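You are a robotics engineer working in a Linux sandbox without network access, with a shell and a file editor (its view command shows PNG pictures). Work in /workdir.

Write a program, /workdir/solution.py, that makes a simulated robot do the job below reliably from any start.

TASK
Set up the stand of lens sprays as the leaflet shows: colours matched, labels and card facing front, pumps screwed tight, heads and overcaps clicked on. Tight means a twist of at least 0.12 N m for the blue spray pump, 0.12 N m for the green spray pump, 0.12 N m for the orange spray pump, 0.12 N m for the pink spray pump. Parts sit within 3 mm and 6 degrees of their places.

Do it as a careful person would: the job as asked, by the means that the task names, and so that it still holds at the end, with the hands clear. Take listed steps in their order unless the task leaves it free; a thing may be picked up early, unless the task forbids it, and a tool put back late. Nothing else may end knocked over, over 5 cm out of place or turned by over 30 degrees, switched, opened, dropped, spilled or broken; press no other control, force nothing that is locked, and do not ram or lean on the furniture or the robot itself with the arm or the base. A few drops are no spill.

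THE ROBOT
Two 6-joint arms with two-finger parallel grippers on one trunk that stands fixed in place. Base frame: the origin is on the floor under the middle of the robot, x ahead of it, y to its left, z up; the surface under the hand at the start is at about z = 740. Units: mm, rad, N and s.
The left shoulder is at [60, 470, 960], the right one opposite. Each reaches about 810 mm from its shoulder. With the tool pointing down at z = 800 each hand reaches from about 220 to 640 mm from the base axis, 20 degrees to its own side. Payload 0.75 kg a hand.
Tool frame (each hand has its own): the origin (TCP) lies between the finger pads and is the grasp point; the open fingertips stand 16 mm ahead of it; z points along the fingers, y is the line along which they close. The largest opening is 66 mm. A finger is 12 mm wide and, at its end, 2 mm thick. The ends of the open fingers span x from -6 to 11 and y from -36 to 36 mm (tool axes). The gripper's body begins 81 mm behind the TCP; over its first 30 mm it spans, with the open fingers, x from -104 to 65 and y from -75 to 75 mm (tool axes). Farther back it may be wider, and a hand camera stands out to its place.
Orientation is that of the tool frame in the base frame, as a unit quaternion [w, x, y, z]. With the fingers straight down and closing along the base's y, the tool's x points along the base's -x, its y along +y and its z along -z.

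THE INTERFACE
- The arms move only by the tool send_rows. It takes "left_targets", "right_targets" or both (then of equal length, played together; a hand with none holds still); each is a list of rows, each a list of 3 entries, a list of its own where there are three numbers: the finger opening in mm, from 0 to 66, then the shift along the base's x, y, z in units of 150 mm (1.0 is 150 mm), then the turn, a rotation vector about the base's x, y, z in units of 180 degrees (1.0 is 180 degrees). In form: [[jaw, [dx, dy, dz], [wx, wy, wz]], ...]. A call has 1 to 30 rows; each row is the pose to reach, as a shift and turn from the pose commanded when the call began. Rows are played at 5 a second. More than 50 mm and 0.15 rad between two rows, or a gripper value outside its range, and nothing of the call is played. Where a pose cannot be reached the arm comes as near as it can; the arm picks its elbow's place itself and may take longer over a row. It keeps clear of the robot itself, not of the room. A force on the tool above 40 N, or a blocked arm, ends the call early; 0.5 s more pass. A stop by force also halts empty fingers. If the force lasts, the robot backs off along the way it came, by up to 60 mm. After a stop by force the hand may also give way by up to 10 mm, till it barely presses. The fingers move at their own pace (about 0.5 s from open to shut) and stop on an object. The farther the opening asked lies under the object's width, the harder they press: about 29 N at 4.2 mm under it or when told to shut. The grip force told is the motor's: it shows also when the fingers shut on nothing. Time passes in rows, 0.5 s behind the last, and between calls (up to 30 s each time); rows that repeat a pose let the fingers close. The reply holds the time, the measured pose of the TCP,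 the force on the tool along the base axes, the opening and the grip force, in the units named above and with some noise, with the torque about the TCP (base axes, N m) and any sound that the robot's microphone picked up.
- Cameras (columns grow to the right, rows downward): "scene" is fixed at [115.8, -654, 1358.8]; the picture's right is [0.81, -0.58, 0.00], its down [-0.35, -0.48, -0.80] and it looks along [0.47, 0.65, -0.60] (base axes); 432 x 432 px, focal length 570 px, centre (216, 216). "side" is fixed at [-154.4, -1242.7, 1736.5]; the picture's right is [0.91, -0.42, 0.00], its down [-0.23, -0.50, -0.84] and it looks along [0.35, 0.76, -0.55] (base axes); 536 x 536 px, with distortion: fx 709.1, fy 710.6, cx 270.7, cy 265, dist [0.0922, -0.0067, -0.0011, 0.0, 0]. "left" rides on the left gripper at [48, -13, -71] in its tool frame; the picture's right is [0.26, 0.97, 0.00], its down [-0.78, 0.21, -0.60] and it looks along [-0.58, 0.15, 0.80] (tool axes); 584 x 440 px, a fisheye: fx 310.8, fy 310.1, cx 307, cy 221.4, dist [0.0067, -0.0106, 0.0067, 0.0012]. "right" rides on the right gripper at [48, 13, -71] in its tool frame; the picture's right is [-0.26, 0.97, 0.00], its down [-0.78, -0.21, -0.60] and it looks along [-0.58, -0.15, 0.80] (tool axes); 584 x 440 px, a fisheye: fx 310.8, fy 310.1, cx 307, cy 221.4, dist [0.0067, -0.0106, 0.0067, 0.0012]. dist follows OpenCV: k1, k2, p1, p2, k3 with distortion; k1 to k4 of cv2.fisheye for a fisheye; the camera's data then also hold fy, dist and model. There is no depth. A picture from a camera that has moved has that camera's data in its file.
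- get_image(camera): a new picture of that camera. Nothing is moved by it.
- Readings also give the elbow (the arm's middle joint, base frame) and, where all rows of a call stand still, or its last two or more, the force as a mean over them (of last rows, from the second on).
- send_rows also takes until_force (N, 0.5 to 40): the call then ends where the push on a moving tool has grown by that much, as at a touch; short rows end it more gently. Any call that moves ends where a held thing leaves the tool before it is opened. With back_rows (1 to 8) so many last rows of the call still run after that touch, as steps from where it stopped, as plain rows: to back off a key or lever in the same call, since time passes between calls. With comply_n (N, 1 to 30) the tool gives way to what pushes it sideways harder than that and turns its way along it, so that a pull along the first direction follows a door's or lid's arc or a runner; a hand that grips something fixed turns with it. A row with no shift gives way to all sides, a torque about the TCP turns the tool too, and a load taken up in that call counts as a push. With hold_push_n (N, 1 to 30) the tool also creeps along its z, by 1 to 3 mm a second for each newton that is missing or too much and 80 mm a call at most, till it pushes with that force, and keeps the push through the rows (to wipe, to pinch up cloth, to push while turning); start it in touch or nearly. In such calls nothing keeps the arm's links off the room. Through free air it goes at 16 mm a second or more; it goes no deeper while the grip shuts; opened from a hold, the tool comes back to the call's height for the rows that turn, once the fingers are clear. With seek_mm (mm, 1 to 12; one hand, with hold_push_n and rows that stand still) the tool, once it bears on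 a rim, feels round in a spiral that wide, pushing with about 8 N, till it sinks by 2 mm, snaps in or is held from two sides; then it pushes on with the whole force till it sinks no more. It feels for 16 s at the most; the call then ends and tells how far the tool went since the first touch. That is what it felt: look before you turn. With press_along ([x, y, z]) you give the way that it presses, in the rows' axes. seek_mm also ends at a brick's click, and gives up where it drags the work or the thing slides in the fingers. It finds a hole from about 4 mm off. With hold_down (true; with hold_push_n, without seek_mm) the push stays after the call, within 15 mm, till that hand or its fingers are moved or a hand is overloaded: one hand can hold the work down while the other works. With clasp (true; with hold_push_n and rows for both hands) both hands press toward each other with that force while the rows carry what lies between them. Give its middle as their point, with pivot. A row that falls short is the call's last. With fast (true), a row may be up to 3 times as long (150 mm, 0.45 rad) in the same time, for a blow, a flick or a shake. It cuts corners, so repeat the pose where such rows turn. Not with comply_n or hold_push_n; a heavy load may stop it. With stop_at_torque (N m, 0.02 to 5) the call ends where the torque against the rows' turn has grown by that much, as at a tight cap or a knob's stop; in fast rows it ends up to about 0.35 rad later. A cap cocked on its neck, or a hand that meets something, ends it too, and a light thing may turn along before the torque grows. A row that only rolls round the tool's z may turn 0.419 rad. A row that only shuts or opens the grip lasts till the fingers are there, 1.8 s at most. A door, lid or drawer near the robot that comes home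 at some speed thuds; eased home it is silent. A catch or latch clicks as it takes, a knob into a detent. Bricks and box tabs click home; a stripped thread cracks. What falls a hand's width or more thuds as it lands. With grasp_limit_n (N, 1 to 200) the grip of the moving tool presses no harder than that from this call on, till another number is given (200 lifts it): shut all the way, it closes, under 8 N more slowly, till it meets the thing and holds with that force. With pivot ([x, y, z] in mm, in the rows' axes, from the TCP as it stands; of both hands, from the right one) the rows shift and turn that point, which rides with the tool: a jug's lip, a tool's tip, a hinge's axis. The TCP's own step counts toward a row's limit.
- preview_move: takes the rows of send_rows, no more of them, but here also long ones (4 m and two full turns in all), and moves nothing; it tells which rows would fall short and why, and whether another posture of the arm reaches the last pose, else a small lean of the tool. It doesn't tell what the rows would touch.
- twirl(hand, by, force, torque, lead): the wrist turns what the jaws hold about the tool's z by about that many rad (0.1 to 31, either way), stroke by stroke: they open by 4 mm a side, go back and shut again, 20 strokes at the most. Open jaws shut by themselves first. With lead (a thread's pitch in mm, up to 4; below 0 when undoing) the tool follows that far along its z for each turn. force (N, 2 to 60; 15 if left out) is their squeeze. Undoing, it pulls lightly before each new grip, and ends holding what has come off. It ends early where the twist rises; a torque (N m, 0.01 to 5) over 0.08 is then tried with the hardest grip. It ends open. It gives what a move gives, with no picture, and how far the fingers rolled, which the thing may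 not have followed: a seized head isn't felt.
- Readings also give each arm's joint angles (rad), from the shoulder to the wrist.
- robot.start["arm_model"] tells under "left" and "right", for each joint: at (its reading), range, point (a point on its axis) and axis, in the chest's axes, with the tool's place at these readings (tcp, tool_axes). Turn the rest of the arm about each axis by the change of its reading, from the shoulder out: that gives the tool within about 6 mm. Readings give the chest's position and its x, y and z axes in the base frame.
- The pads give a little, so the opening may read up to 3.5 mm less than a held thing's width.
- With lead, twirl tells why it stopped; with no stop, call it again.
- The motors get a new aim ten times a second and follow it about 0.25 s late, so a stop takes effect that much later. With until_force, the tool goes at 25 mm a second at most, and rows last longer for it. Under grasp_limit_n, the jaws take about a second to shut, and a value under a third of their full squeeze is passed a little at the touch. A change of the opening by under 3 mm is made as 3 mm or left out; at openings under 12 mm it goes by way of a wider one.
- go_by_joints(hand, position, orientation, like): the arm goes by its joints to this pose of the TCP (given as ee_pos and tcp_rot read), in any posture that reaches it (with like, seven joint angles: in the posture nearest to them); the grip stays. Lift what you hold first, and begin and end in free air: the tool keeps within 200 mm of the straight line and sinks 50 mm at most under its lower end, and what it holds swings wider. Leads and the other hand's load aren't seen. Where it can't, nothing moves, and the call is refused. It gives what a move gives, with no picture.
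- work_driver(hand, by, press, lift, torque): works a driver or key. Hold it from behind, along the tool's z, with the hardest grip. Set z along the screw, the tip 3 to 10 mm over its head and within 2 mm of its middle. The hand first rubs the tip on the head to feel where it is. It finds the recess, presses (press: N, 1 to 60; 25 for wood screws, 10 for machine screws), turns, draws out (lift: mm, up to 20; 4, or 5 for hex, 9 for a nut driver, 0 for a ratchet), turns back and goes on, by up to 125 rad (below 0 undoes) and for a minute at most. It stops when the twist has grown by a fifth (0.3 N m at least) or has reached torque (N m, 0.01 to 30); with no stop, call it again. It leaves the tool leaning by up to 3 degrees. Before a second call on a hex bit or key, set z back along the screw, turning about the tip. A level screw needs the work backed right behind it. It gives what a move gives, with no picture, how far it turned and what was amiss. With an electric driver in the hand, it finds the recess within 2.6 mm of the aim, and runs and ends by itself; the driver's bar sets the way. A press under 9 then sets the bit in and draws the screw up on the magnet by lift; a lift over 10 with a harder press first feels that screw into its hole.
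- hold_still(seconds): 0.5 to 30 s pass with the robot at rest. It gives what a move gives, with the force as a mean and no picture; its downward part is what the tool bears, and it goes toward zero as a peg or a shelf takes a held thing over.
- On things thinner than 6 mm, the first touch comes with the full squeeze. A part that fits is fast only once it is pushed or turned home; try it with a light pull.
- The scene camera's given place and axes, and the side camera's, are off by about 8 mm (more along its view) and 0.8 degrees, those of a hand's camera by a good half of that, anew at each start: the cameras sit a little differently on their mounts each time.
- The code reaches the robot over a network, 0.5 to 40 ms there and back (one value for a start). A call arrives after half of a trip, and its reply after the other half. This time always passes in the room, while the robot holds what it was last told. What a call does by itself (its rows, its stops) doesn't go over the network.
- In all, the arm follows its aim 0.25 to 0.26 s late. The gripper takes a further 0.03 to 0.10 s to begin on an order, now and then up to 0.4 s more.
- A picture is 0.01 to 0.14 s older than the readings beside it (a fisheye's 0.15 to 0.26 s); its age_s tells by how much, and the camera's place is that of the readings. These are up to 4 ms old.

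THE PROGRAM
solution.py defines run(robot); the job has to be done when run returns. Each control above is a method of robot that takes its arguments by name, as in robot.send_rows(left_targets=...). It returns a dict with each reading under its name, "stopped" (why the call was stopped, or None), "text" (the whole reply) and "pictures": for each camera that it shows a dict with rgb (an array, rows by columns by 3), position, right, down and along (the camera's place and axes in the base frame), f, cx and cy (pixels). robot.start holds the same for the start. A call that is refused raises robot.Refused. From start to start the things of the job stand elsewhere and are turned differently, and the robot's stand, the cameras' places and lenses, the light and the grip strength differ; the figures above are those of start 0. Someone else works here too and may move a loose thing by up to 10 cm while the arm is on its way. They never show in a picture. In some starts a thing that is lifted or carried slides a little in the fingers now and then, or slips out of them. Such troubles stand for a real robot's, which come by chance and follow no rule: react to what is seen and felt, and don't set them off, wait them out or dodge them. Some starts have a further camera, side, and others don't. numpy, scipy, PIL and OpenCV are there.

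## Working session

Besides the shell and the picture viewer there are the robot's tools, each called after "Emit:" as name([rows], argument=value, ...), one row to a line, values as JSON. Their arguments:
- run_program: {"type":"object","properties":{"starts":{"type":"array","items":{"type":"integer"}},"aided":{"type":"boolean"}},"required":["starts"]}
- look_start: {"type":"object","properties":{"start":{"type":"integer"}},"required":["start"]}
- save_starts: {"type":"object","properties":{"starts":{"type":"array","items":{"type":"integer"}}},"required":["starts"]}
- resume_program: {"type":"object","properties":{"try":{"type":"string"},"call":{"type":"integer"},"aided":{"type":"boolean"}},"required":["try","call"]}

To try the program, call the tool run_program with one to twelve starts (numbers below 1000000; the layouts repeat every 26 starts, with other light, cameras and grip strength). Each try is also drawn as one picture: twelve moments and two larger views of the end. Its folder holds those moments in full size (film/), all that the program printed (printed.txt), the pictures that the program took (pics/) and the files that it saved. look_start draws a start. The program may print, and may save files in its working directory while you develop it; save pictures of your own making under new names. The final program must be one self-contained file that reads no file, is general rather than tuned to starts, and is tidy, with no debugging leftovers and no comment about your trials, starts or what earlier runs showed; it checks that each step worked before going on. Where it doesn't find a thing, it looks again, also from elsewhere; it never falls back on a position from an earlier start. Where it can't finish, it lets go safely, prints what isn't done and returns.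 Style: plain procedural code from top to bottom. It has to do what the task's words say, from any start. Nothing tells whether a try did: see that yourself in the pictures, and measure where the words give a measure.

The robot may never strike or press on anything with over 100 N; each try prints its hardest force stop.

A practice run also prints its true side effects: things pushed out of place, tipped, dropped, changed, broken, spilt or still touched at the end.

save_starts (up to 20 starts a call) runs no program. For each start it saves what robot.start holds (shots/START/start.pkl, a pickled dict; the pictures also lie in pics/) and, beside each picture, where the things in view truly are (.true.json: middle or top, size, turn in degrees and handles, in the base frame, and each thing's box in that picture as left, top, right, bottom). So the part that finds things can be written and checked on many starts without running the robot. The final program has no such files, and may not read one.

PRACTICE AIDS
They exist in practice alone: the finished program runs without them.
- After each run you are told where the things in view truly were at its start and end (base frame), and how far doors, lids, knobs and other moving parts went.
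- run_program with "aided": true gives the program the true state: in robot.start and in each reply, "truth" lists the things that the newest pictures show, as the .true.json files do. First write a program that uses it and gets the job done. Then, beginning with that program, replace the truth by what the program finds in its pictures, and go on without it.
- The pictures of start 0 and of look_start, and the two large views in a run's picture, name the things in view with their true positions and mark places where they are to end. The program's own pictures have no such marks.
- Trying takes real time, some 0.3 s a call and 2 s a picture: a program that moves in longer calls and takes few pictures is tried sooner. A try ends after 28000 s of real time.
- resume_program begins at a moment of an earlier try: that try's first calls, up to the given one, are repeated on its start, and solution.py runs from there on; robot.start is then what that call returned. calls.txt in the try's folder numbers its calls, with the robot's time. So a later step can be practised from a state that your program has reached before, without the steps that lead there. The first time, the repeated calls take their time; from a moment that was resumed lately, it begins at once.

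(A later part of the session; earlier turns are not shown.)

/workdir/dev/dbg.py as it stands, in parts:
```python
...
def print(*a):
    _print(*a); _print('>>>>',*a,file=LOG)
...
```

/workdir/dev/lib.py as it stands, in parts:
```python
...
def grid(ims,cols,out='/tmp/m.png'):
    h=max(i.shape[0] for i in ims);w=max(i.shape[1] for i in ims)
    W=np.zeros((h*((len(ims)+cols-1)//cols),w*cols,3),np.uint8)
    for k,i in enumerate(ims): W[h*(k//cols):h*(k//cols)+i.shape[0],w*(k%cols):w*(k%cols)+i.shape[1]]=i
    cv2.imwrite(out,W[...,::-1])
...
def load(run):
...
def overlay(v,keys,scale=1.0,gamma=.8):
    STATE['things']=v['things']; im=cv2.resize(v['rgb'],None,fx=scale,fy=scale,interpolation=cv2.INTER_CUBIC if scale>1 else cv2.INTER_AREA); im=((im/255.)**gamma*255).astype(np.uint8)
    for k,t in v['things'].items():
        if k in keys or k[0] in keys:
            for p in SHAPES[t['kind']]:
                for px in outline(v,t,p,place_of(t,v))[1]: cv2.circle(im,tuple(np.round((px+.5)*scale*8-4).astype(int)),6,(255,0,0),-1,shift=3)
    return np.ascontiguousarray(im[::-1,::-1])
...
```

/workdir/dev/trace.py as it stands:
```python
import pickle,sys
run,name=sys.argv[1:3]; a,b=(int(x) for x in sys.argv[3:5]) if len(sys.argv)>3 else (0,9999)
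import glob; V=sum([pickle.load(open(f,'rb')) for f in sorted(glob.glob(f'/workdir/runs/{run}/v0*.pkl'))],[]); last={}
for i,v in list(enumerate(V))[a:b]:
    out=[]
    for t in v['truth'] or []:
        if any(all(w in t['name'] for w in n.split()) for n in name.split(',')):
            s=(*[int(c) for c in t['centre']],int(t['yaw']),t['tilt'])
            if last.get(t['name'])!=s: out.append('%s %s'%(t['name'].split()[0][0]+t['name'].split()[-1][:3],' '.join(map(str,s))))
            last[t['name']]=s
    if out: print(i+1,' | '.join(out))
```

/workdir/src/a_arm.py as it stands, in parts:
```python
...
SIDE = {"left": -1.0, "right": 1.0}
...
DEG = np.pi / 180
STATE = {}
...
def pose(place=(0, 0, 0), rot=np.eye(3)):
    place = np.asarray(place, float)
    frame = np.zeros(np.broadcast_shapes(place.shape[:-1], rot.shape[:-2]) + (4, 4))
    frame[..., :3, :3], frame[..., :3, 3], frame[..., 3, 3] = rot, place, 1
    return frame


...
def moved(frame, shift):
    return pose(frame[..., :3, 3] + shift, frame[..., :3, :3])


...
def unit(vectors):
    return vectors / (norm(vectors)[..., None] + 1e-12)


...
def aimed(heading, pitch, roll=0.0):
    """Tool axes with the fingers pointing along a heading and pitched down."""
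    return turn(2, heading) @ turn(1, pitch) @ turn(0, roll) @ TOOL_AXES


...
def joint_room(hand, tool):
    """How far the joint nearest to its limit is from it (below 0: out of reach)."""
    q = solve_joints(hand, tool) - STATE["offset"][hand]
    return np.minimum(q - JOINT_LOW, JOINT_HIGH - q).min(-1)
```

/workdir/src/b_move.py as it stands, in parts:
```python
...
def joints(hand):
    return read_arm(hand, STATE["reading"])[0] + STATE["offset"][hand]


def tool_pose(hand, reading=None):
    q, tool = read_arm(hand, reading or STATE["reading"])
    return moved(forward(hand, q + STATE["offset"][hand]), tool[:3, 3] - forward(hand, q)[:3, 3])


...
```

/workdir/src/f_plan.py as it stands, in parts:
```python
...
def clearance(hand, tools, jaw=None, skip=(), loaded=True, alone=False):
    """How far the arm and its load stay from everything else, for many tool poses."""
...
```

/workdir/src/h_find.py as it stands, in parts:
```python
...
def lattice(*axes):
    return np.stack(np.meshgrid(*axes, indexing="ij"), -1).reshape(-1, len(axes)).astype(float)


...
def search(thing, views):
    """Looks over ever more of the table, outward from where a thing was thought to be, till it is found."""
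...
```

```bash
cd /workdir && sed -n '/RESULT/,$p' runs/022_start4/log.txt | grep -v "lift" | cut -c1-180; sed -n '/MARK pump/,/inspect/p' runs/022_start14/log.txt | grep  "PLAN\|MISS\|DOWN\|>>>\|WATCH\|side\|SAID" | cut -c1-130 | head -50; python3 dev/trace.py 022_start14 "blue bottle,blue pump" 36 200 | head -40
```

```text
  40 RESULT orange bottle [ 1.4  -0.47 -0.44] 0.27
  40 MARK pump_orange 116
  40 PLAN orange pump ([('right', (25), [([15.0, 35.0], '', 3.6), ([90.0, 35.0], '', 2.6)])], (0))
  41 rest fit orange pump 0.6 [-1.16  3.51 -0.63] -0.0
  42 rest fit orange pump 0.49 [ 0.06 -0.47 -0.34] 0.0
  43 rest fit orange pump 0.44 [-0.19 -0.25  0.39] -0.0
  43     desc (2.0)2.0/1.6 (1.6)0.0/-0.1 (0.9)0.0/-0.5 (0.7)3.0/2.6 [ 0.16 -0.37] 0.4 
  43 width 24.1 18.1
  44 held fit orange pump [0.45 0.38] [-1.08  0.21  0.09] [-0.1  -0.67  0.01]
  45 held fit orange pump [0.44 0.33] [-0.21  0.01  0.15] [-0.04 -0.54 -0.01]
  45 rest fit stand 0.52 [-1.6  -0.87 -2.75] 0.82
  45 rest fit orange bottle 0.63 [-0.72  0.82 -0.7 ] -0.57
  46 WATCHED True
  47 held fit orange pump [0.46 0.37] [ 0.17 -0.02 -0.14] [-0.11  0.81  0.11]
  47 rest fit stand 0.79 [-0.03  1.99  0.1 ] -0.36
  47 rest fit orange bottle 0.0 [0. 0. 0.] 0.0
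>>>> orange pump: the orange bottle is not where it was
  47 TROUBLE fit_pump 151
  48 held fit orange pump [0.54 0.45] [ 0.1  -0.02  0.28] [-0.15 -0.03 -0.  ]
  48     desc (2.0)2.1/2.3 (2.0)3.0/5.7 (2.5)3.0/2.7 (3.1)3.0/0.9 (3.6)2.5/-0.0 (2.9)2.6/0.4 (3.0)2.2/0.2 [-2.8   2.41] -3.9 STOP
  49 rest fit orange pump 0.17 [-2.15 -1.13 -0.66] -0.0
  50 inspect orange pump [333.85  88.46 762.61] [-0. -0. -1.] 0.0 None [array([1.02, 0.42, 0.87, 0.45, 0.47]), array([0.67, 0.24, 0.69, 0.43, 0.44])]
  51 inspect orange pump [333.69  87.21 763.12] [-0. -0. -1.] -0.0 None [array([0.75, 0.25, 0.68, 0.3 , 0.37]), array([0.7 , 0.26, 0.65, 0.36, 0.42])]
  51 rest fit orange pump 0.3 [-0.41  0.33 -0.29] -0.19
>>>> orange pump: no way is found to move the orange pump
  51 TROUBLE fit_pump 173
  54 inspect orange pump [331.81  98.74 762.68] [-0.  0. -1.] 0.0 None [array([0.73, 0.21, 0.71, 0.32, 0.5 ]), array([0.16, 0.22, 0.  , 0.1 , 0.27])]
  54 rest fit orange pump 0.26 [ 0.31 -0.06 -0.16] -0.67
  54 PLAN orange pump ([('left', (25), [([154.0, 65.0], '', 0.7), ([60.0, 65.0], '', 0.2)]), ('left', (25), [([-120.0, 45.0], '', 0.5), ([15.0, 45.0], 'F', 4.6)])], (0))
  55 rest fit orange pump 0.31 [ 2.46  1.95 -0.15] 3.86
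  56 rest fit orange pump 0.0 [0. 0. 0.] 0.0
>>>> orange pump: the orange pump is not where it was
  56 TROUBLE fit_pump 183
  56 MARK pump_orange 185
  61 inspect orange pump [330.71  97.1  762.86] [-0.  0. -1.] 0.0 None [array([0.71, 0.21, 0.7 , 0.33, 0.38]), array([0.26, 0.19, 0.1 , 0.05, 0.34])]
  61 rest fit orange pump 0.26 [ 0.27  0.77 -1.73] -1.69
  61 PLAN orange pump ([('left', (25), [([153.0, 65.0], '', 1.0), ([60.0, 65.0], '', 0.2)]), ('left', (25), [([-120.0, 45.0], '', 0.5), ([15.0, 45.0], 'F', 4.6)])], (0))
  62 rest fit orange pump 0.33 [ 2.65  2.03 -0.16] 0.09
  63 rest fit orange pump 0.0 [0. 0. 0.] 0.0
>>>> orange pump: the orange pump is not where it was
  63 TROUBLE fit_pump 199
>>>> enough
  63 MARK end 199
  39 PLAN blue pump ([('right', (25), [([-0.0, 40.0], '', 3.3), ([45.0, 40.0], '', 3.6)])], (0))
  45 WATCHED True
  47   side 0.47 [-0.85 -2.99  0.44] angle 85.13 depth -2.25 rest 0.35
  49   side 0.49 [-1.49 -2.22  1.27] angle 80.35 depth -2.79 rest 0.16
  49   MISS blue pump [-0.42  0.77] 65.26 [-1.04  0.95 -0.04]
  51   side 0.5 [-1.03 -1.98  1.29] angle 79.25 depth -2.43 rest -0.2
  51   DOWN blue pump [ 2.39  1.39 60.04] [1.8, 1.2, 3.5]
  53   side 0.47 [-1.36 -0.96  1.26] angle 80.2 depth -1.99 rest 0.15
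  53   MISS blue pump [ 0.54 -1.03] 65.71 [-1.75  1.59 -0.17]
  55   side 0.19 [-0.1  -0.16  0.44] angle 79.97 depth -0.39 rest -0.22
  55   MISS blue pump [1.73 2.13] 65.13 [-1.8   1.52 -0.12]
  57   side 0.47 [-0.49 -2.77  1.09] angle 80.24 depth -2.46 rest -0.44
  57   MISS blue pump [-1.06 -1.57] 66.56 [-2.31  2.21 -0.23]
  59   side 0.54 [-1.29 -1.31  1.18] angle 79.65 depth -2.11 rest 0.16
  59   MISS blue pump [ 0.06 -0.39] 64.47 [-2.    2.31 -0.21]
  59   DOWN blue pump [ 0.63  2.63 13.02] [-2.2, -2.2, 2.5]
  61   side 0.52 [-1.35 -0.72  0.68] angle 91.51 depth -1.58 rest -0.03
  61   MISS blue pump [-0.64  0.43] 12.22 [-2.19  0.76 -0.17]
  63   side 0.44 [-0.84 -0.49  0.27] angle 91.72 depth -0.96 rest 0.1
  63   DOWN blue pump [-0.33  0.36 12.28] [2.4, 1.5, 7.3]
  65   side 0.48 [-1.68 -1.01  1.27] angle 92.04 depth -2.17 rest -0.38
  65   MISS blue pump [-1.32 -0.77] 14.8 [-3.99  4.36 -0.02]
  67   side 0.43 [-2.61 -0.65 -0.34] angle 94.44 depth -2.27 rest 1.28
  67   MISS blue pump [ 0.02 -0.25] 14.93 [ 0.15 -0.13 -0.15]
  69   side 0.45 [-1.8  -0.34  1.18] angle 94.53 depth -1.86 rest -0.26
  69   DOWN blue pump [ 0.05  0.36 12.04] [-8.1, -7.0, 7.9]
  71   side 0.43 [-2.18 -1.03  0.77] angle 94.61 depth -2.39 rest 0.01
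  71   MISS blue pump [ 0.1  -0.28] 16.1 [ 0.93 -1.48  0.4 ]
  73   side 0.47 [-1.9  -0.41  1.02] angle 94.17 depth -1.92 rest -0.11
  73   DOWN blue pump [ 0.95  0.85 12.11] [-7.2, -8.3, 8.4]
  75   side 0.49 [-1.43 -0.22  0.95] angle 94.4 depth -1.45 rest -0.2
  75   MISS blue pump [1.06 0.64] 12.83 [-0.52  0.61 -0.25]
  77   side 0.47 [-1.82 -0.57  1.  ] angle 94.31 depth -1.95 rest -0.15
  77   MISS blue pump [0.47 0.16] 11.54 [-0.48 -0.15 -0.1 ]
  79   side 0.47 [-2.02 -0.62  1.03] angle 94.16 depth -2.13 rest -0.1
  79   DOWN blue pump [-0.07 -0.46 11.31] [-6.9, -7.7, 9.2]
  81   side 0.45 [-1.17 -0.58  0.66] angle 94.61 depth -1.36 rest -0.19
  81   MISS blue pump [ 1.05 -0.18] 15.17 [ 1.11 -0.17 -0.42]
  83   side 0.46 [-1.72 -0.35  1.93] angle 94.65 depth -2.0 rest -0.91
  83   MISS blue pump [-0.51  0.18] 13.88 [-0.47  1.1   0.01]
  85   side 0.45 [-1.88 -0.41  1.43] angle 94.07 depth -2.01 rest -0.43
  85   DOWN blue pump [-0.58  0.9  11.84] [-8.7, -9.7, 7.2]
  87   side 0.46 [-1.66 -1.21  0.31] angle 94.69 depth -1.97 rest 0.14
  87   MISS blue pump [-0.46  0.43] 15.62 [ 0.14 -0.86  0.19]
  89   side 0.46 [-1.87 -0.6   1.  ] angle 94.2 depth -2.0 rest -0.14
  89   DOWN blue pump [-0.57 -0.35 11.61] [0.1, 0.3, 7.2]
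  91   side 0.38 [-2.4  -1.26 -1.53] angle 93.98 depth -2.17 rest 1.98
  91   MISS blue pump [-0.47 -0.32] 17.19 [ 0.95 -1.9  -0.06]
  93   side 0.39 [-2.39 -1.53  0.11] angle 93.41 depth -2.66 rest 0.48
  93   DOWN blue pump [ 2.42  1.73 12.76] [-10.0, -11.1, 7.0]
37 bbot 560 58 797 -90 2 | bpum 688 -165 795 -90 0
38 bbot 560 60 796 -90 0
43 bpum 688 -166 867 -91 1
44 bpum 540 41 899 -45 0
45 bpum 559 58 893 -45 1
48 bpum 560 61 877 -45 0
50 bpum 561 60 872 -45 1
51 bpum 561 60 871 -45 1
52 bpum 561 60 878 -46 1
54 bpum 560 61 878 -46 1
56 bpum 560 59 878 -46 1
58 bpum 561 61 876 -46 1
60 bpum 559 60 823 -46 2
62 bpum 560 60 823 -46 2
64 bbot 560 59 796 -90 0 | bpum 559 59 826 -46 2
66 bbot 560 60 796 -90 0 | bpum 561 61 826 -46 4
67 bpum 561 61 825 -46 4
68 bpum 561 62 824 -45 4
70 bbot 561 60 796 -90 0 | bpum 562 62 827 -45 3
72 bpum 562 62 823 -46 3
73 bpum 562 62 823 -46 2
74 bbot 560 60 796 -90 0 | bpum 560 60 824 -46 2
76 bpum 559 59 823 -46 1
78 bbot 560 60 796 -90 1 | bpum 560 60 823 -46 2
80 bbot 559 60 796 -90 1 | bpum 560 62 827 -46 2
82 bpum 558 62 826 -46 2
83 bbot 559 61 796 -90 1 | bpum 559 63 826 -46 2
84 bbot 560 60 796 -90 0 | bpum 559 62 823 -46 2
86 bpum 561 60 827 -46 2
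88 bbot 561 60 796 -90 1 | bpum 560 60 823 -46 2
90 bbot 561 61 797 -90 3 | bpum 563 63 827 -46 3
91 bbot 561 61 797 -90 1 | bpum 563 62 827 -46 3
92 bbot 561 61 796 -90 2 | bpum 563 63 824 -46 2
93 bpum 563 63 824 -46 1
94 bbot 560 60 796 -90 0 | bpum 559 60 823 -46 1
96 bbot 559 60 796 -90 1 | bpum 557 59 824 -46 2
98 bbot 559 59 796 -90 0 | bpum 558 58 823 -46 2
100 bpum 558 60 826 -46 1
102 bbot 559 60 796 -90 0 | bpum 558 61 823 -46 1
104 bbot 560 59 796 -90 0 | bpum 561 58 825 -46 1
```

```bash
cd /workdir && for s in 1 2 3 6 8 9 11 14 20; do echo "== $s $(grep -h 'PLAN.*pump' runs/022_start$s/log.txt | head -1| cut -c20-110)"; grep -h "DOWN" runs/022_start$s/log.txt | sed -E 's/ *[0-9]+ +DOWN [a-z]+ ([a-z]+) (\[[^]]*\]).*/\1\2/' | tr -s ' ' | tr '\n' ' '; echo; done; sed -n '/MARK card$/,$p;/MARK card 7/,$p' runs/022_start1/log.txt | grep -v "lift\|held fit" | cut -c1-150 | tr -s ' '
```

```text
== 1  ([('right', (25), [([-30.0, 55.0], '', 1.3), ([-1.0, 55.0], '', 1.1)])], (0))
bottle[ 1. 0.65 -3.05] pump[ 2.43 0.5 15.34] pump[ 0.1 0.99 11.99] pump[0.36 0.43 6.13] head[ 0.43 -0.04 4.69] cap[-0.36 0.45 4.67] 
== 2  ([('right', (25), [([-0.0, 55.0], '', 1.4), ([91.0, 55.0], '', 1.1)])], (0))
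bottle[ 0.78 -1.9 -2.26] pump[-0.57 0.85 14.02] pump[-0.15 0.48 11.74] pump[ 0.65 -0.4 6.01] 
== 3  ([('right', (25), [([-15.0, 55.0], '', 1.4), ([90.0, 55.0], '', 1.1)])], (0))
bottle[ 0.61 -0.32 -1.59] pump[-1.06 -0.9 14.67] pump[ 0.4 -0.12 11.89] pump[0.27 0.27 6.05] 
== 6  ([('right', (25), [([15.0, 55.0], '', 1.4), ([-0.0, 55.0], '', 1.1)])], (0))
bottle[ 1.21 0.36 -1.85] bottle[-0.62 0.7 -1.31] bottle[-0.67 0.76 -1.17] pump[ 1.28 -1.4 14.83] pump[ 0.66 1.1 11.9 ] pump[1.32 0.1 6.15] 
== 8  ([('right', (25), [([-0.0, 45.0], '', 1.8), ([61.0, 45.0], '', 2.1)])], (0))
bottle[-0.22 -0.56 -2.21] pump[ 0.59 0.22 60.54] pump[ 1.04 0.98 58.62] pump[ 1.5 1.46 55.79] pump[ 1.33 0.86 14.79] pump[0.28 0.01 6.29] 
== 9 p ([('right', (25), [([-30.0, 55.0], '', 1.4), ([46.0, 55.0], '', 1.1)])], (0))
bottle[-0.44 0.17 18.68] bottle[ 0.92 -0.51 -1.87] pump[-0.16 -1.06 15.62] pump[ 1.03 0.16 11.74] pump[ 0.44 0.52 12.05] pump[ 0.5 0.89 11.91] pump[ 0.16 0.07 12.25] pump[ 0.22 0.29 12.12] pump[ 1.75 -0.39 11.92] pump[1.61 1.05 5.74] 
== 11  ([('right', (25), [([45.0, 55.0], '', 1.7), ([91.0, 55.0], '', 1.1)])], (0))
bottle[-0.21 0.89 -1.41] pump[-0.35 0.43 14.53] pump[1.01 0.42 5.92] head[ 3.25 -0.47 3.89] 
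== 14  ([('right', (25), [([-0.0, 40.0], '', 3.3), ([45.0, 40.0], '', 3.6)])], (0))
bottle[ 0.8 -0.97 -1.53] pump[ 2.39 1.39 60.04] pump[ 0.63 2.63 13.02] pump[-0.33 0.36 12.28] pump[ 0.05 0.36 12.04] pump[ 0.95 0.85 12.11] pump[-0.07 -0.46 11.31] pump[-0.58 0.9 11.84] pump[-0.57 -0.35 11.61] pump[ 2.42 1.73 12.76] pump[-1.12 -0.83 12.37] pump[-0.74 1.27 12.1 ] pump[ 1.47 -0.9 11.97] 
== 20 p ([('right', (25), [([-0.0, 40.0], '', 1.9), ([60.0, 40.0], '', 3.4)])], (0))
bottle[-0.27 1.09 18.55] bottle[-0.52 0.11 18.7 ] bottle[ 0.63 0.84 -1.96] pump[-0.78 -1.49 13.52] pump[-0.5 1.18 11.92] pump[ 0.13 0.71 12.09] pump[0.59 0.62 6.48] 
 144 MARK card 738
 144 PLAN card ([('left', (3), [([-87.0, 34.0], '', 3.3), ([-91.0, 30.0], '', 0.8)])], (4))
 145 rest fit card 0.65 [ 0.71 -1.59 0.05] -0.15
 146 rest fit card 0.58 [-0.04 -0.09 0.05] -0.08
 147 rest fit card 0.52 [-0.1 -0.01 -0.03] 0.05
 147 desc (2.1)1.8/-0.7 (1.0)2.6/-0.4 (1.2)2.9/3.7 (2.0)0.0/3.3 [-0.31 -0.49] -2.0 
 147 width 2.2 23.8
 147 MARK card_left 759
 149 rest fit stand 0.53 [ 0.24 -1.54 -2.97] -0.05
 149 MARK card_over 768
 150 corner [-2.29 0.07 31.9 ] [-0.5 -0.18 -0.25]
 151 corner [-2.11 -0.56 28.01] [-0.42 -0.1 -0.21]
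 152 corner [-3.41 -0.88 22.74] [-0.44 0.56 0.05]
 153 corner [-0.84 0.87 19.93] [-0.14 0.14 0.2 ]
 154 corner [-0.15 0.42 20.28] [-0.33 0.24 0.38]
 155 corner [-0.52 1.07 16.06] [-0.13 -0.06 -0.16]
 156 corner [-0.47 0.51 14.06] [ 0.07 0.01 -0.03]
 157 corner [-0.47 -0.66 11.58] [-0.03 -0.05 -0.13]
 158 corner [-0.86 0.02 7.6 ] [ 0.14 -0.19 -0.24]
 159 corner [-0.6 0.11 7.54] [ 0.2 -0.27 -0.2 ]
 160 corner [-0.06 1.17 -0.58] [ 4.59 -1.43 0.04]
>>>> card: it does not go down the groove
 160 TROUBLE card_to_slot 799
 162 rest fit stand 0.55 [-0.15 0.04 0.54] -0.08
 162 MARK card_over 807
 163 corner [ 4.71 0.14 38.16] [-0.22 -1.04 0.12]
 164 corner [-0.66 -0.93 33.38] [-0.4 -0.13 -0.05]
 165 corner [-2.14 -1.11 29.58] [-0.2 0.08 -0.11]
 166 corner [-0.97 -2.21 28.96] [-0.41 0.06 0.04]
 167 corner [-3.16 -1.02 23.55] [-0.29 0.29 -0.15]
 168 corner [-1.44 -1.5 23.7 ] [-0.85 -0.08 -0.35]
 169 corner [-0.06 -1.89 22.61] [-0.86 -0.2 -0.31]
 170 corner [-0.74 -0.7 20.58] [-0.74 0.1 -0.07]
 171 corner [-0.4 0.32 18.8 ] [-0.71 0.19 0.05]
 172 corner [ 0.18 0.6 17.93] [-0.89 0.31 0.15]
 173 corner [ 0.16 0.43 17.22] [-0.79 0.23 0.06]
 174 corner [-0.21 -1.08 11.86] [-0.97 0.17 -0.12]
 175 corner [ 0.07 -1.79 10.6 ] [-0.96 -0.04 0.01]
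 176 corner [ 0.16 -1.82 10.56] [-0.92 0.18 0.03]
 177 corner [ 0.03 -1.72 10.48] [-0.85 0.25 0.08]
 178 corner [ 0.04 -0.65 10.44] [2.7 0.15 0.06]
>>>> card: it does not go down the groove
 178 TROUBLE card_to_slot 847
 180 rest fit stand 0.49 [-0.2 2.04 0.93] 0.11
 180 MARK card_over 855
 181 corner [ 1.8 -3.07 39.27] [-0.77 -1.05 -0.43]
 182 corner [ 1.48 -1.44 34.99] [-0.82 -0.49 -0.22]
 183 corner [-0.67 -1.67 34.21] [-1.02 0.1 -0.11]
 184 corner [-2.2 0.36 30.01] [-0.78 0.36 -0.07]
 185 corner [-1.18 0.95 24.2 ] [-0.49 0.28 -0.11]
 186 corner [-0.23 0.14 19.47] [-0.33 0.22 -0.03]
 187 corner [ 0.16 0.26 19.3 ] [-0.33 0.17 -0.07]
 188 corner [ 0.18 0.19 18.41] [-0.4 0.17 -0.16]
 189 corner [ 0.18 -0.57 18.16] [-0.53 0.21 -0.16]
 190 corner [ 0.13 -1.51 16.74] [-0.96 0.12 -0.16]
 191 corner [-0.03 -1.11 12.2 ] [-0.74 0.38 -0.07]
 192 corner [ 0.08 -0.64 9.4 ] [-0.58 0.11 -0.07]
 193 corner [ 0.21 -0.67 9.64] [-0.64 0.15 -0.03]
 194 corner [ 0.21 -1.35 10.82] [-0.98 0.18 -0.02]
 195 corner [ 0.2 -0.46 10.97] [ 2.46 0.09 -0.03]
>>>> card: it does not go down the groove
 195 TROUBLE card_to_slot 894
 197 rest fit stand 0.51 [ 0.24 -1.93 -0.58] -0.17
 197 MARK card_over 902
 198 corner [ 1.77 -2.23 34.09] [-0.07 -0.79 -0.16]
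 199 corner [-0.15 -3.6 31.83] [-0.32 -0.44 -0.17]
 200 corner [-2.72 -1.73 29.61] [-0.29 0.14 -0.27]
 201 corner [-1.73 -1.14 26.59] [-0.4 0.25 -0.31]
 202 corner [-1.89 -0.04 22.07] [-0.13 0.38 -0.29]
 203 corner [-1.92 0.13 20.03] [-0.04 0.52 -0.23]
 204 corner [-0.67 0.22 19.95] [-0.12 0.3 -0.22]
 205 corner [ 0.02 -0. 19.29] [-0.12 0.2 -0.18]
 206 corner [-0.13 -0.2 17.07] [-0.11 0.24 -0.22]
 207 corner [-0.5 -1.11 13.97] [-0.34 0.48 -0.21]
 208 corner [-0.25 -0.06 7.8 ] [-0.19 0.7 0.13]
 209 corner [-0.33 0.04 8. ] [-0.1 0.85 0.13]
 210 corner [-0.42 0.07 7.97] [-0.05 0.89 0.13]
 211 corner [-0.1 -2.76 -0.86] [-0.17 -0.34 0.08]
 212 rest fit card 0.31 [-0.41 -0.12 -0.89] 0.06
 212 MISS card [-1.64 -2.49] [-0.22 0.02 -1.43]
>>>> Not done: blue bottle, green bottle, orange bottle, blue pump, green pump, orange pump, blue head, green head, orange head, blue cap, green cap, 
 212 MARK end 938
```

```bash
cd /workdir && python3 dev/trace.py 022_start4 "orange pump,green bottle" 44 70; python3 - <<'E'
exec(open('/workdir/dev/lib.py').read())
V,_=load('022_start4')
grid([overlay(V[i],[('pump','orange'),'bottle'],0.7) for i in (46,48,49,50,53,54,55,60,62)],3)
E
```

```text
45 gbot 310 110 786 -25 0 | opum 430 35 902 -90 0
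46 opum 460 38 893 -90 1
48 opum 333 -14 821 0 2
49 opum 346 118 761 -17 90
```

View /tmp/m.png

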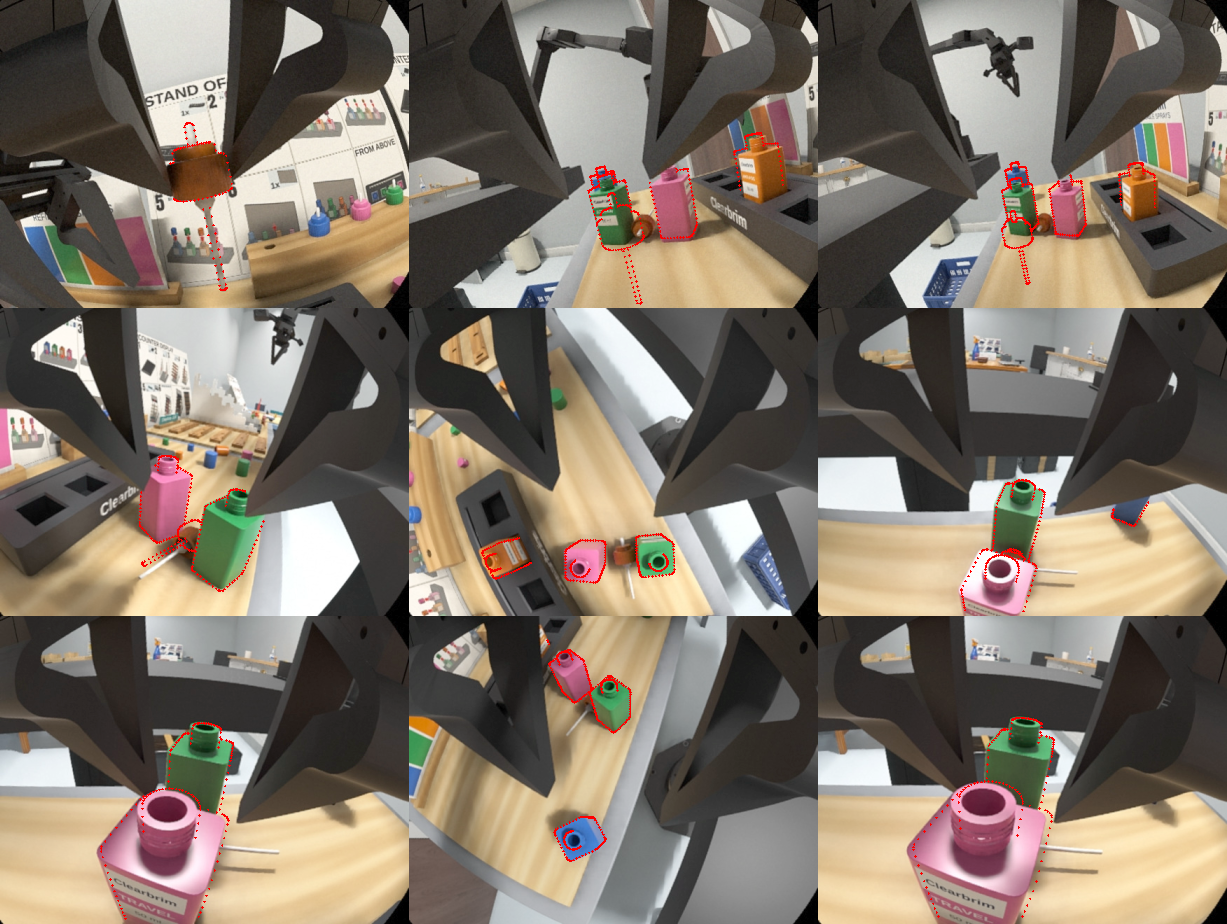

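```bash
cd /workdir && sed -n '/MARK card_right/,/MARK brought/p' runs/022_start20/log.txt | grep -v "lift\|rest fit" | cut -c1-170; cat >> dev/lib.py <<'E'
def at_call(run,n,things):
    import ast
    T=pickle.load(open(f'/workdir/runs/{run}/texts.pkl','rb')); r={}
    for name,t in T[:n]:
        for l in t.split('\n'):
            k,_,v=l.partition(': ')
            if k.startswith(('left_','right_')):
                try: r[k]=ast.literal_eval(v)
                except Exception: pass
    STATE['reading']=r; STATE['things']=things
E
python3 - <<'E'
exec(open('/workdir/dev/lib.py').read())
import re
for run in ('022_start3','022_start6','022_start20'):
    V,_=load(run); m=re.search(r'(\d+) TROUBLE \w+ (\d+)',open(f'runs/{run}/log.txt').read()); at_call(run,int(m[2]),V[int(m[1])-1]['things'])
    h='left'; T=tool_pose(h); print(run,T[:3,3],T[:3,2],joints(h),tool_pose('right')[:3,3],tool_pose('right')[:3,2],clearance(h,T[None]),clearance(h,T[None],alone=True))
    g=pose((300, -430 * SIDE[h], 1010), aimed(0, 75 * DEG)); print(' goal',clearance(h,g[None]))
    around=unit(lattice([-1,0,1],[-1,0,1],[-1,0,1])); t0=time.time(); R=np.array([clearance(h,moved(T,d*around)) for d in (20,40,70)]).T; print(time.time()-t0)
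    for k in list(np.argsort(-R.sum(1))[:4])+[14]: print('  ',around[k],R[k],joint_room(h,moved(T,70*around[k])))
E
```

```text
  30 MARK card_right 97
  31 inspect green bottle [734.44 228.91 773.5 ] [ 0.07 -1.    0.  ] 1.0 None ((1.6394912277588038), (0.0))
  32 inspect green bottle [733.55 229.61 773.94] [ 0.05 -1.    0.  ] 1.0 None ((1.5761489244534346), (0.0))
  32 PLAN green bottle ([('left', (33.5), [([3.0, 40.0], '', 3.7), ([-90.0, 40.0], '', 1.0)])], (0))
  35     desc (1.5)0.0/-0.0 (1.4)0.0/-1.1 (0.6)2.4/-0.5 (1.2)2.9/6.3 [0.35 2.2 ] -1.4 
  35 width 33.2 18.1
  36 held fit green bottle [0.7] [-0.26 -0.17 -0.85] [ 0.06 -0.41 -0.36]
>>>> green bottle: the left arm finds no clear way
  36 TROUBLE bring_forward 129
>>>> while freeing the hands: the left arm finds no clear way
>>>> while freeing the hands: the left arm finds no clear way
  37 held fit green bottle [0.73] [0.78 0.19 0.29] [-0.79  0.21 -0.31]
  37     desc (1.5)3.0/3.2 (2.5)0.0/-0.5 (1.3)3.0/2.0 (2.3)3.0/3.1 (2.7)3.0/0.2 (2.2)3.0/0.1 [ 3.02 -1.09] -0.7 STOP
  39 inspect green bottle [387.45  -0.89 783.34] [ 0.01  1.   -0.  ] 1.0 [-0.01 -1.    0.  ] ((0.0), (0.0))
  40 inspect green bottle [387.03  -0.8  783.58] [ 1.   -0.01  0.  ] 1.0 [-1.    0.01 -0.  ] ((0.18656185956979798), (0.0))
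  41 inspect green bottle [387.    -0.58 783.82] [-1.    0.01 -0.  ] 1.0 [-0.01 -1.    0.  ] ((0.0), (-0.05925311972120504))
  42 inspect green bottle [387.1   -0.43 783.87] [-1.  0. -0.] 1.0 [-0. -1.  0.] ((0.0), (-0.03315828630850475))
  43 inspect green bottle [387.11  -0.25 783.83] [-1.  0.  0.] 1.0 [-0. -1.  0.] ((0.0), (-0.03306747859038671))
  43 PLAN green bottle ([('left', (33.5), [([-90.0, 60.0], '', 0.0), ([-120.0, 60.0], '', 0.0)])], (0))
  46     desc (1.6)0.0/0.2 (1.1)0.0/-0.0 (1.5)0.0/0.1 (1.1)0.0/-0.3 (0.8)0.0/0.2 (1.2)0.0/0.3 (0.7)2.0/-0.5 (0.9)0.0/2.1 [-1.74 -0.47] 0.3 
  46 width 33.5 17.5
  47 held fit green bottle [0.64] [-0.48  0.57 -0.25] [-0.68 -1.4   0.26]
  48 held fit green bottle [0.67] [-0.12 -0.1   0.14] [-0.21 -0.08 -0.03]
  48     desc (1.3)3.0/2.7 (0.9)1.6/2.0 (0.8)3.0/5.4 (1.1)3.0/0.1 (2.2)3.0/0.1 (0.7)3.0/-0.0 [0.15 0.25] -0.0 STOP
  49 MARK brought 202
022_start3 [404.67 -80.34 855.59] [ 0.7  -0.51 -0.5 ] [ 1.14  0.77  1.44 -1.67  0.44  1.95] [ 459.66 -120.21  849.85] [ 0.13  0.54 -0.83] [15.29] [19.04]
 goal [40.]
0.020621299743652344
   [0.   0.71 0.71] [21.18 34.75 40.  ] 0.13145682972250078
   [-0.58  0.58  0.58] [18.58 30.13 40.  ] 0.2088893206576471
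   [-0.71  0.    0.71] [21.18 27.08 27.35] 0.24537182928772666
   [-0.71 -0.71  0.  ] [17.89 23.91 30.38] 0.27480112117321875
   [0. 0. 1.] [15.69 12.64  7.03] 0.17855886751656214
022_start6 [542.98 -22.07 849.35] [ 0.09 -0.86 -0.5 ] [ 0.6   1.03  0.94  1.21  0.78 -1.6 ] [ 564.08 -126.41  817.93] [ 0.55  0.   -0.84] [13.16] [18.72]
 goal [40.]
0.0205841064453125
   [0.71 0.71 0.  ] [26.08 40.   26.13] 0.08314182989293695
   [0. 1. 0.] [21.07 24.93 40.  ] 0.30555988219683183
   [0.   0.71 0.71] [16.08 22.6  39.99] 0.358828780183056
   [0.58 0.58 0.58] [17.33 25.37 33.34] 0.16985588580624
   [0. 0. 1.] [ 1.25 -7.65 -5.49] 0.277225451374684
022_start20 [732.47 232.76 831.59] [ 0.76  0.05 -0.64] [ 0.45  1.06  0.82 -0.75  0.59  1.01] [ 389.47 -338.86 1060.57] [ 0.01  0.48 -0.87] [12.62] [12.62]
 goal [40.]
0.05403923988342285
   [0.   0.71 0.71] [26.77 40.   40.  ] 0.30206389348538987
   [0. 1. 0.] [32.62 34.32 34.32] 0.20818626922026856
   [-0.58  0.58  0.58] [24.2  30.41 40.  ] 0.2514808440174924
   [0.58 0.58 0.58] [24.14 35.66 22.83] 0.036610360534524045
   [0. 0. 1.] [12.62 12.62 12.62] 0.2297996044993691
```

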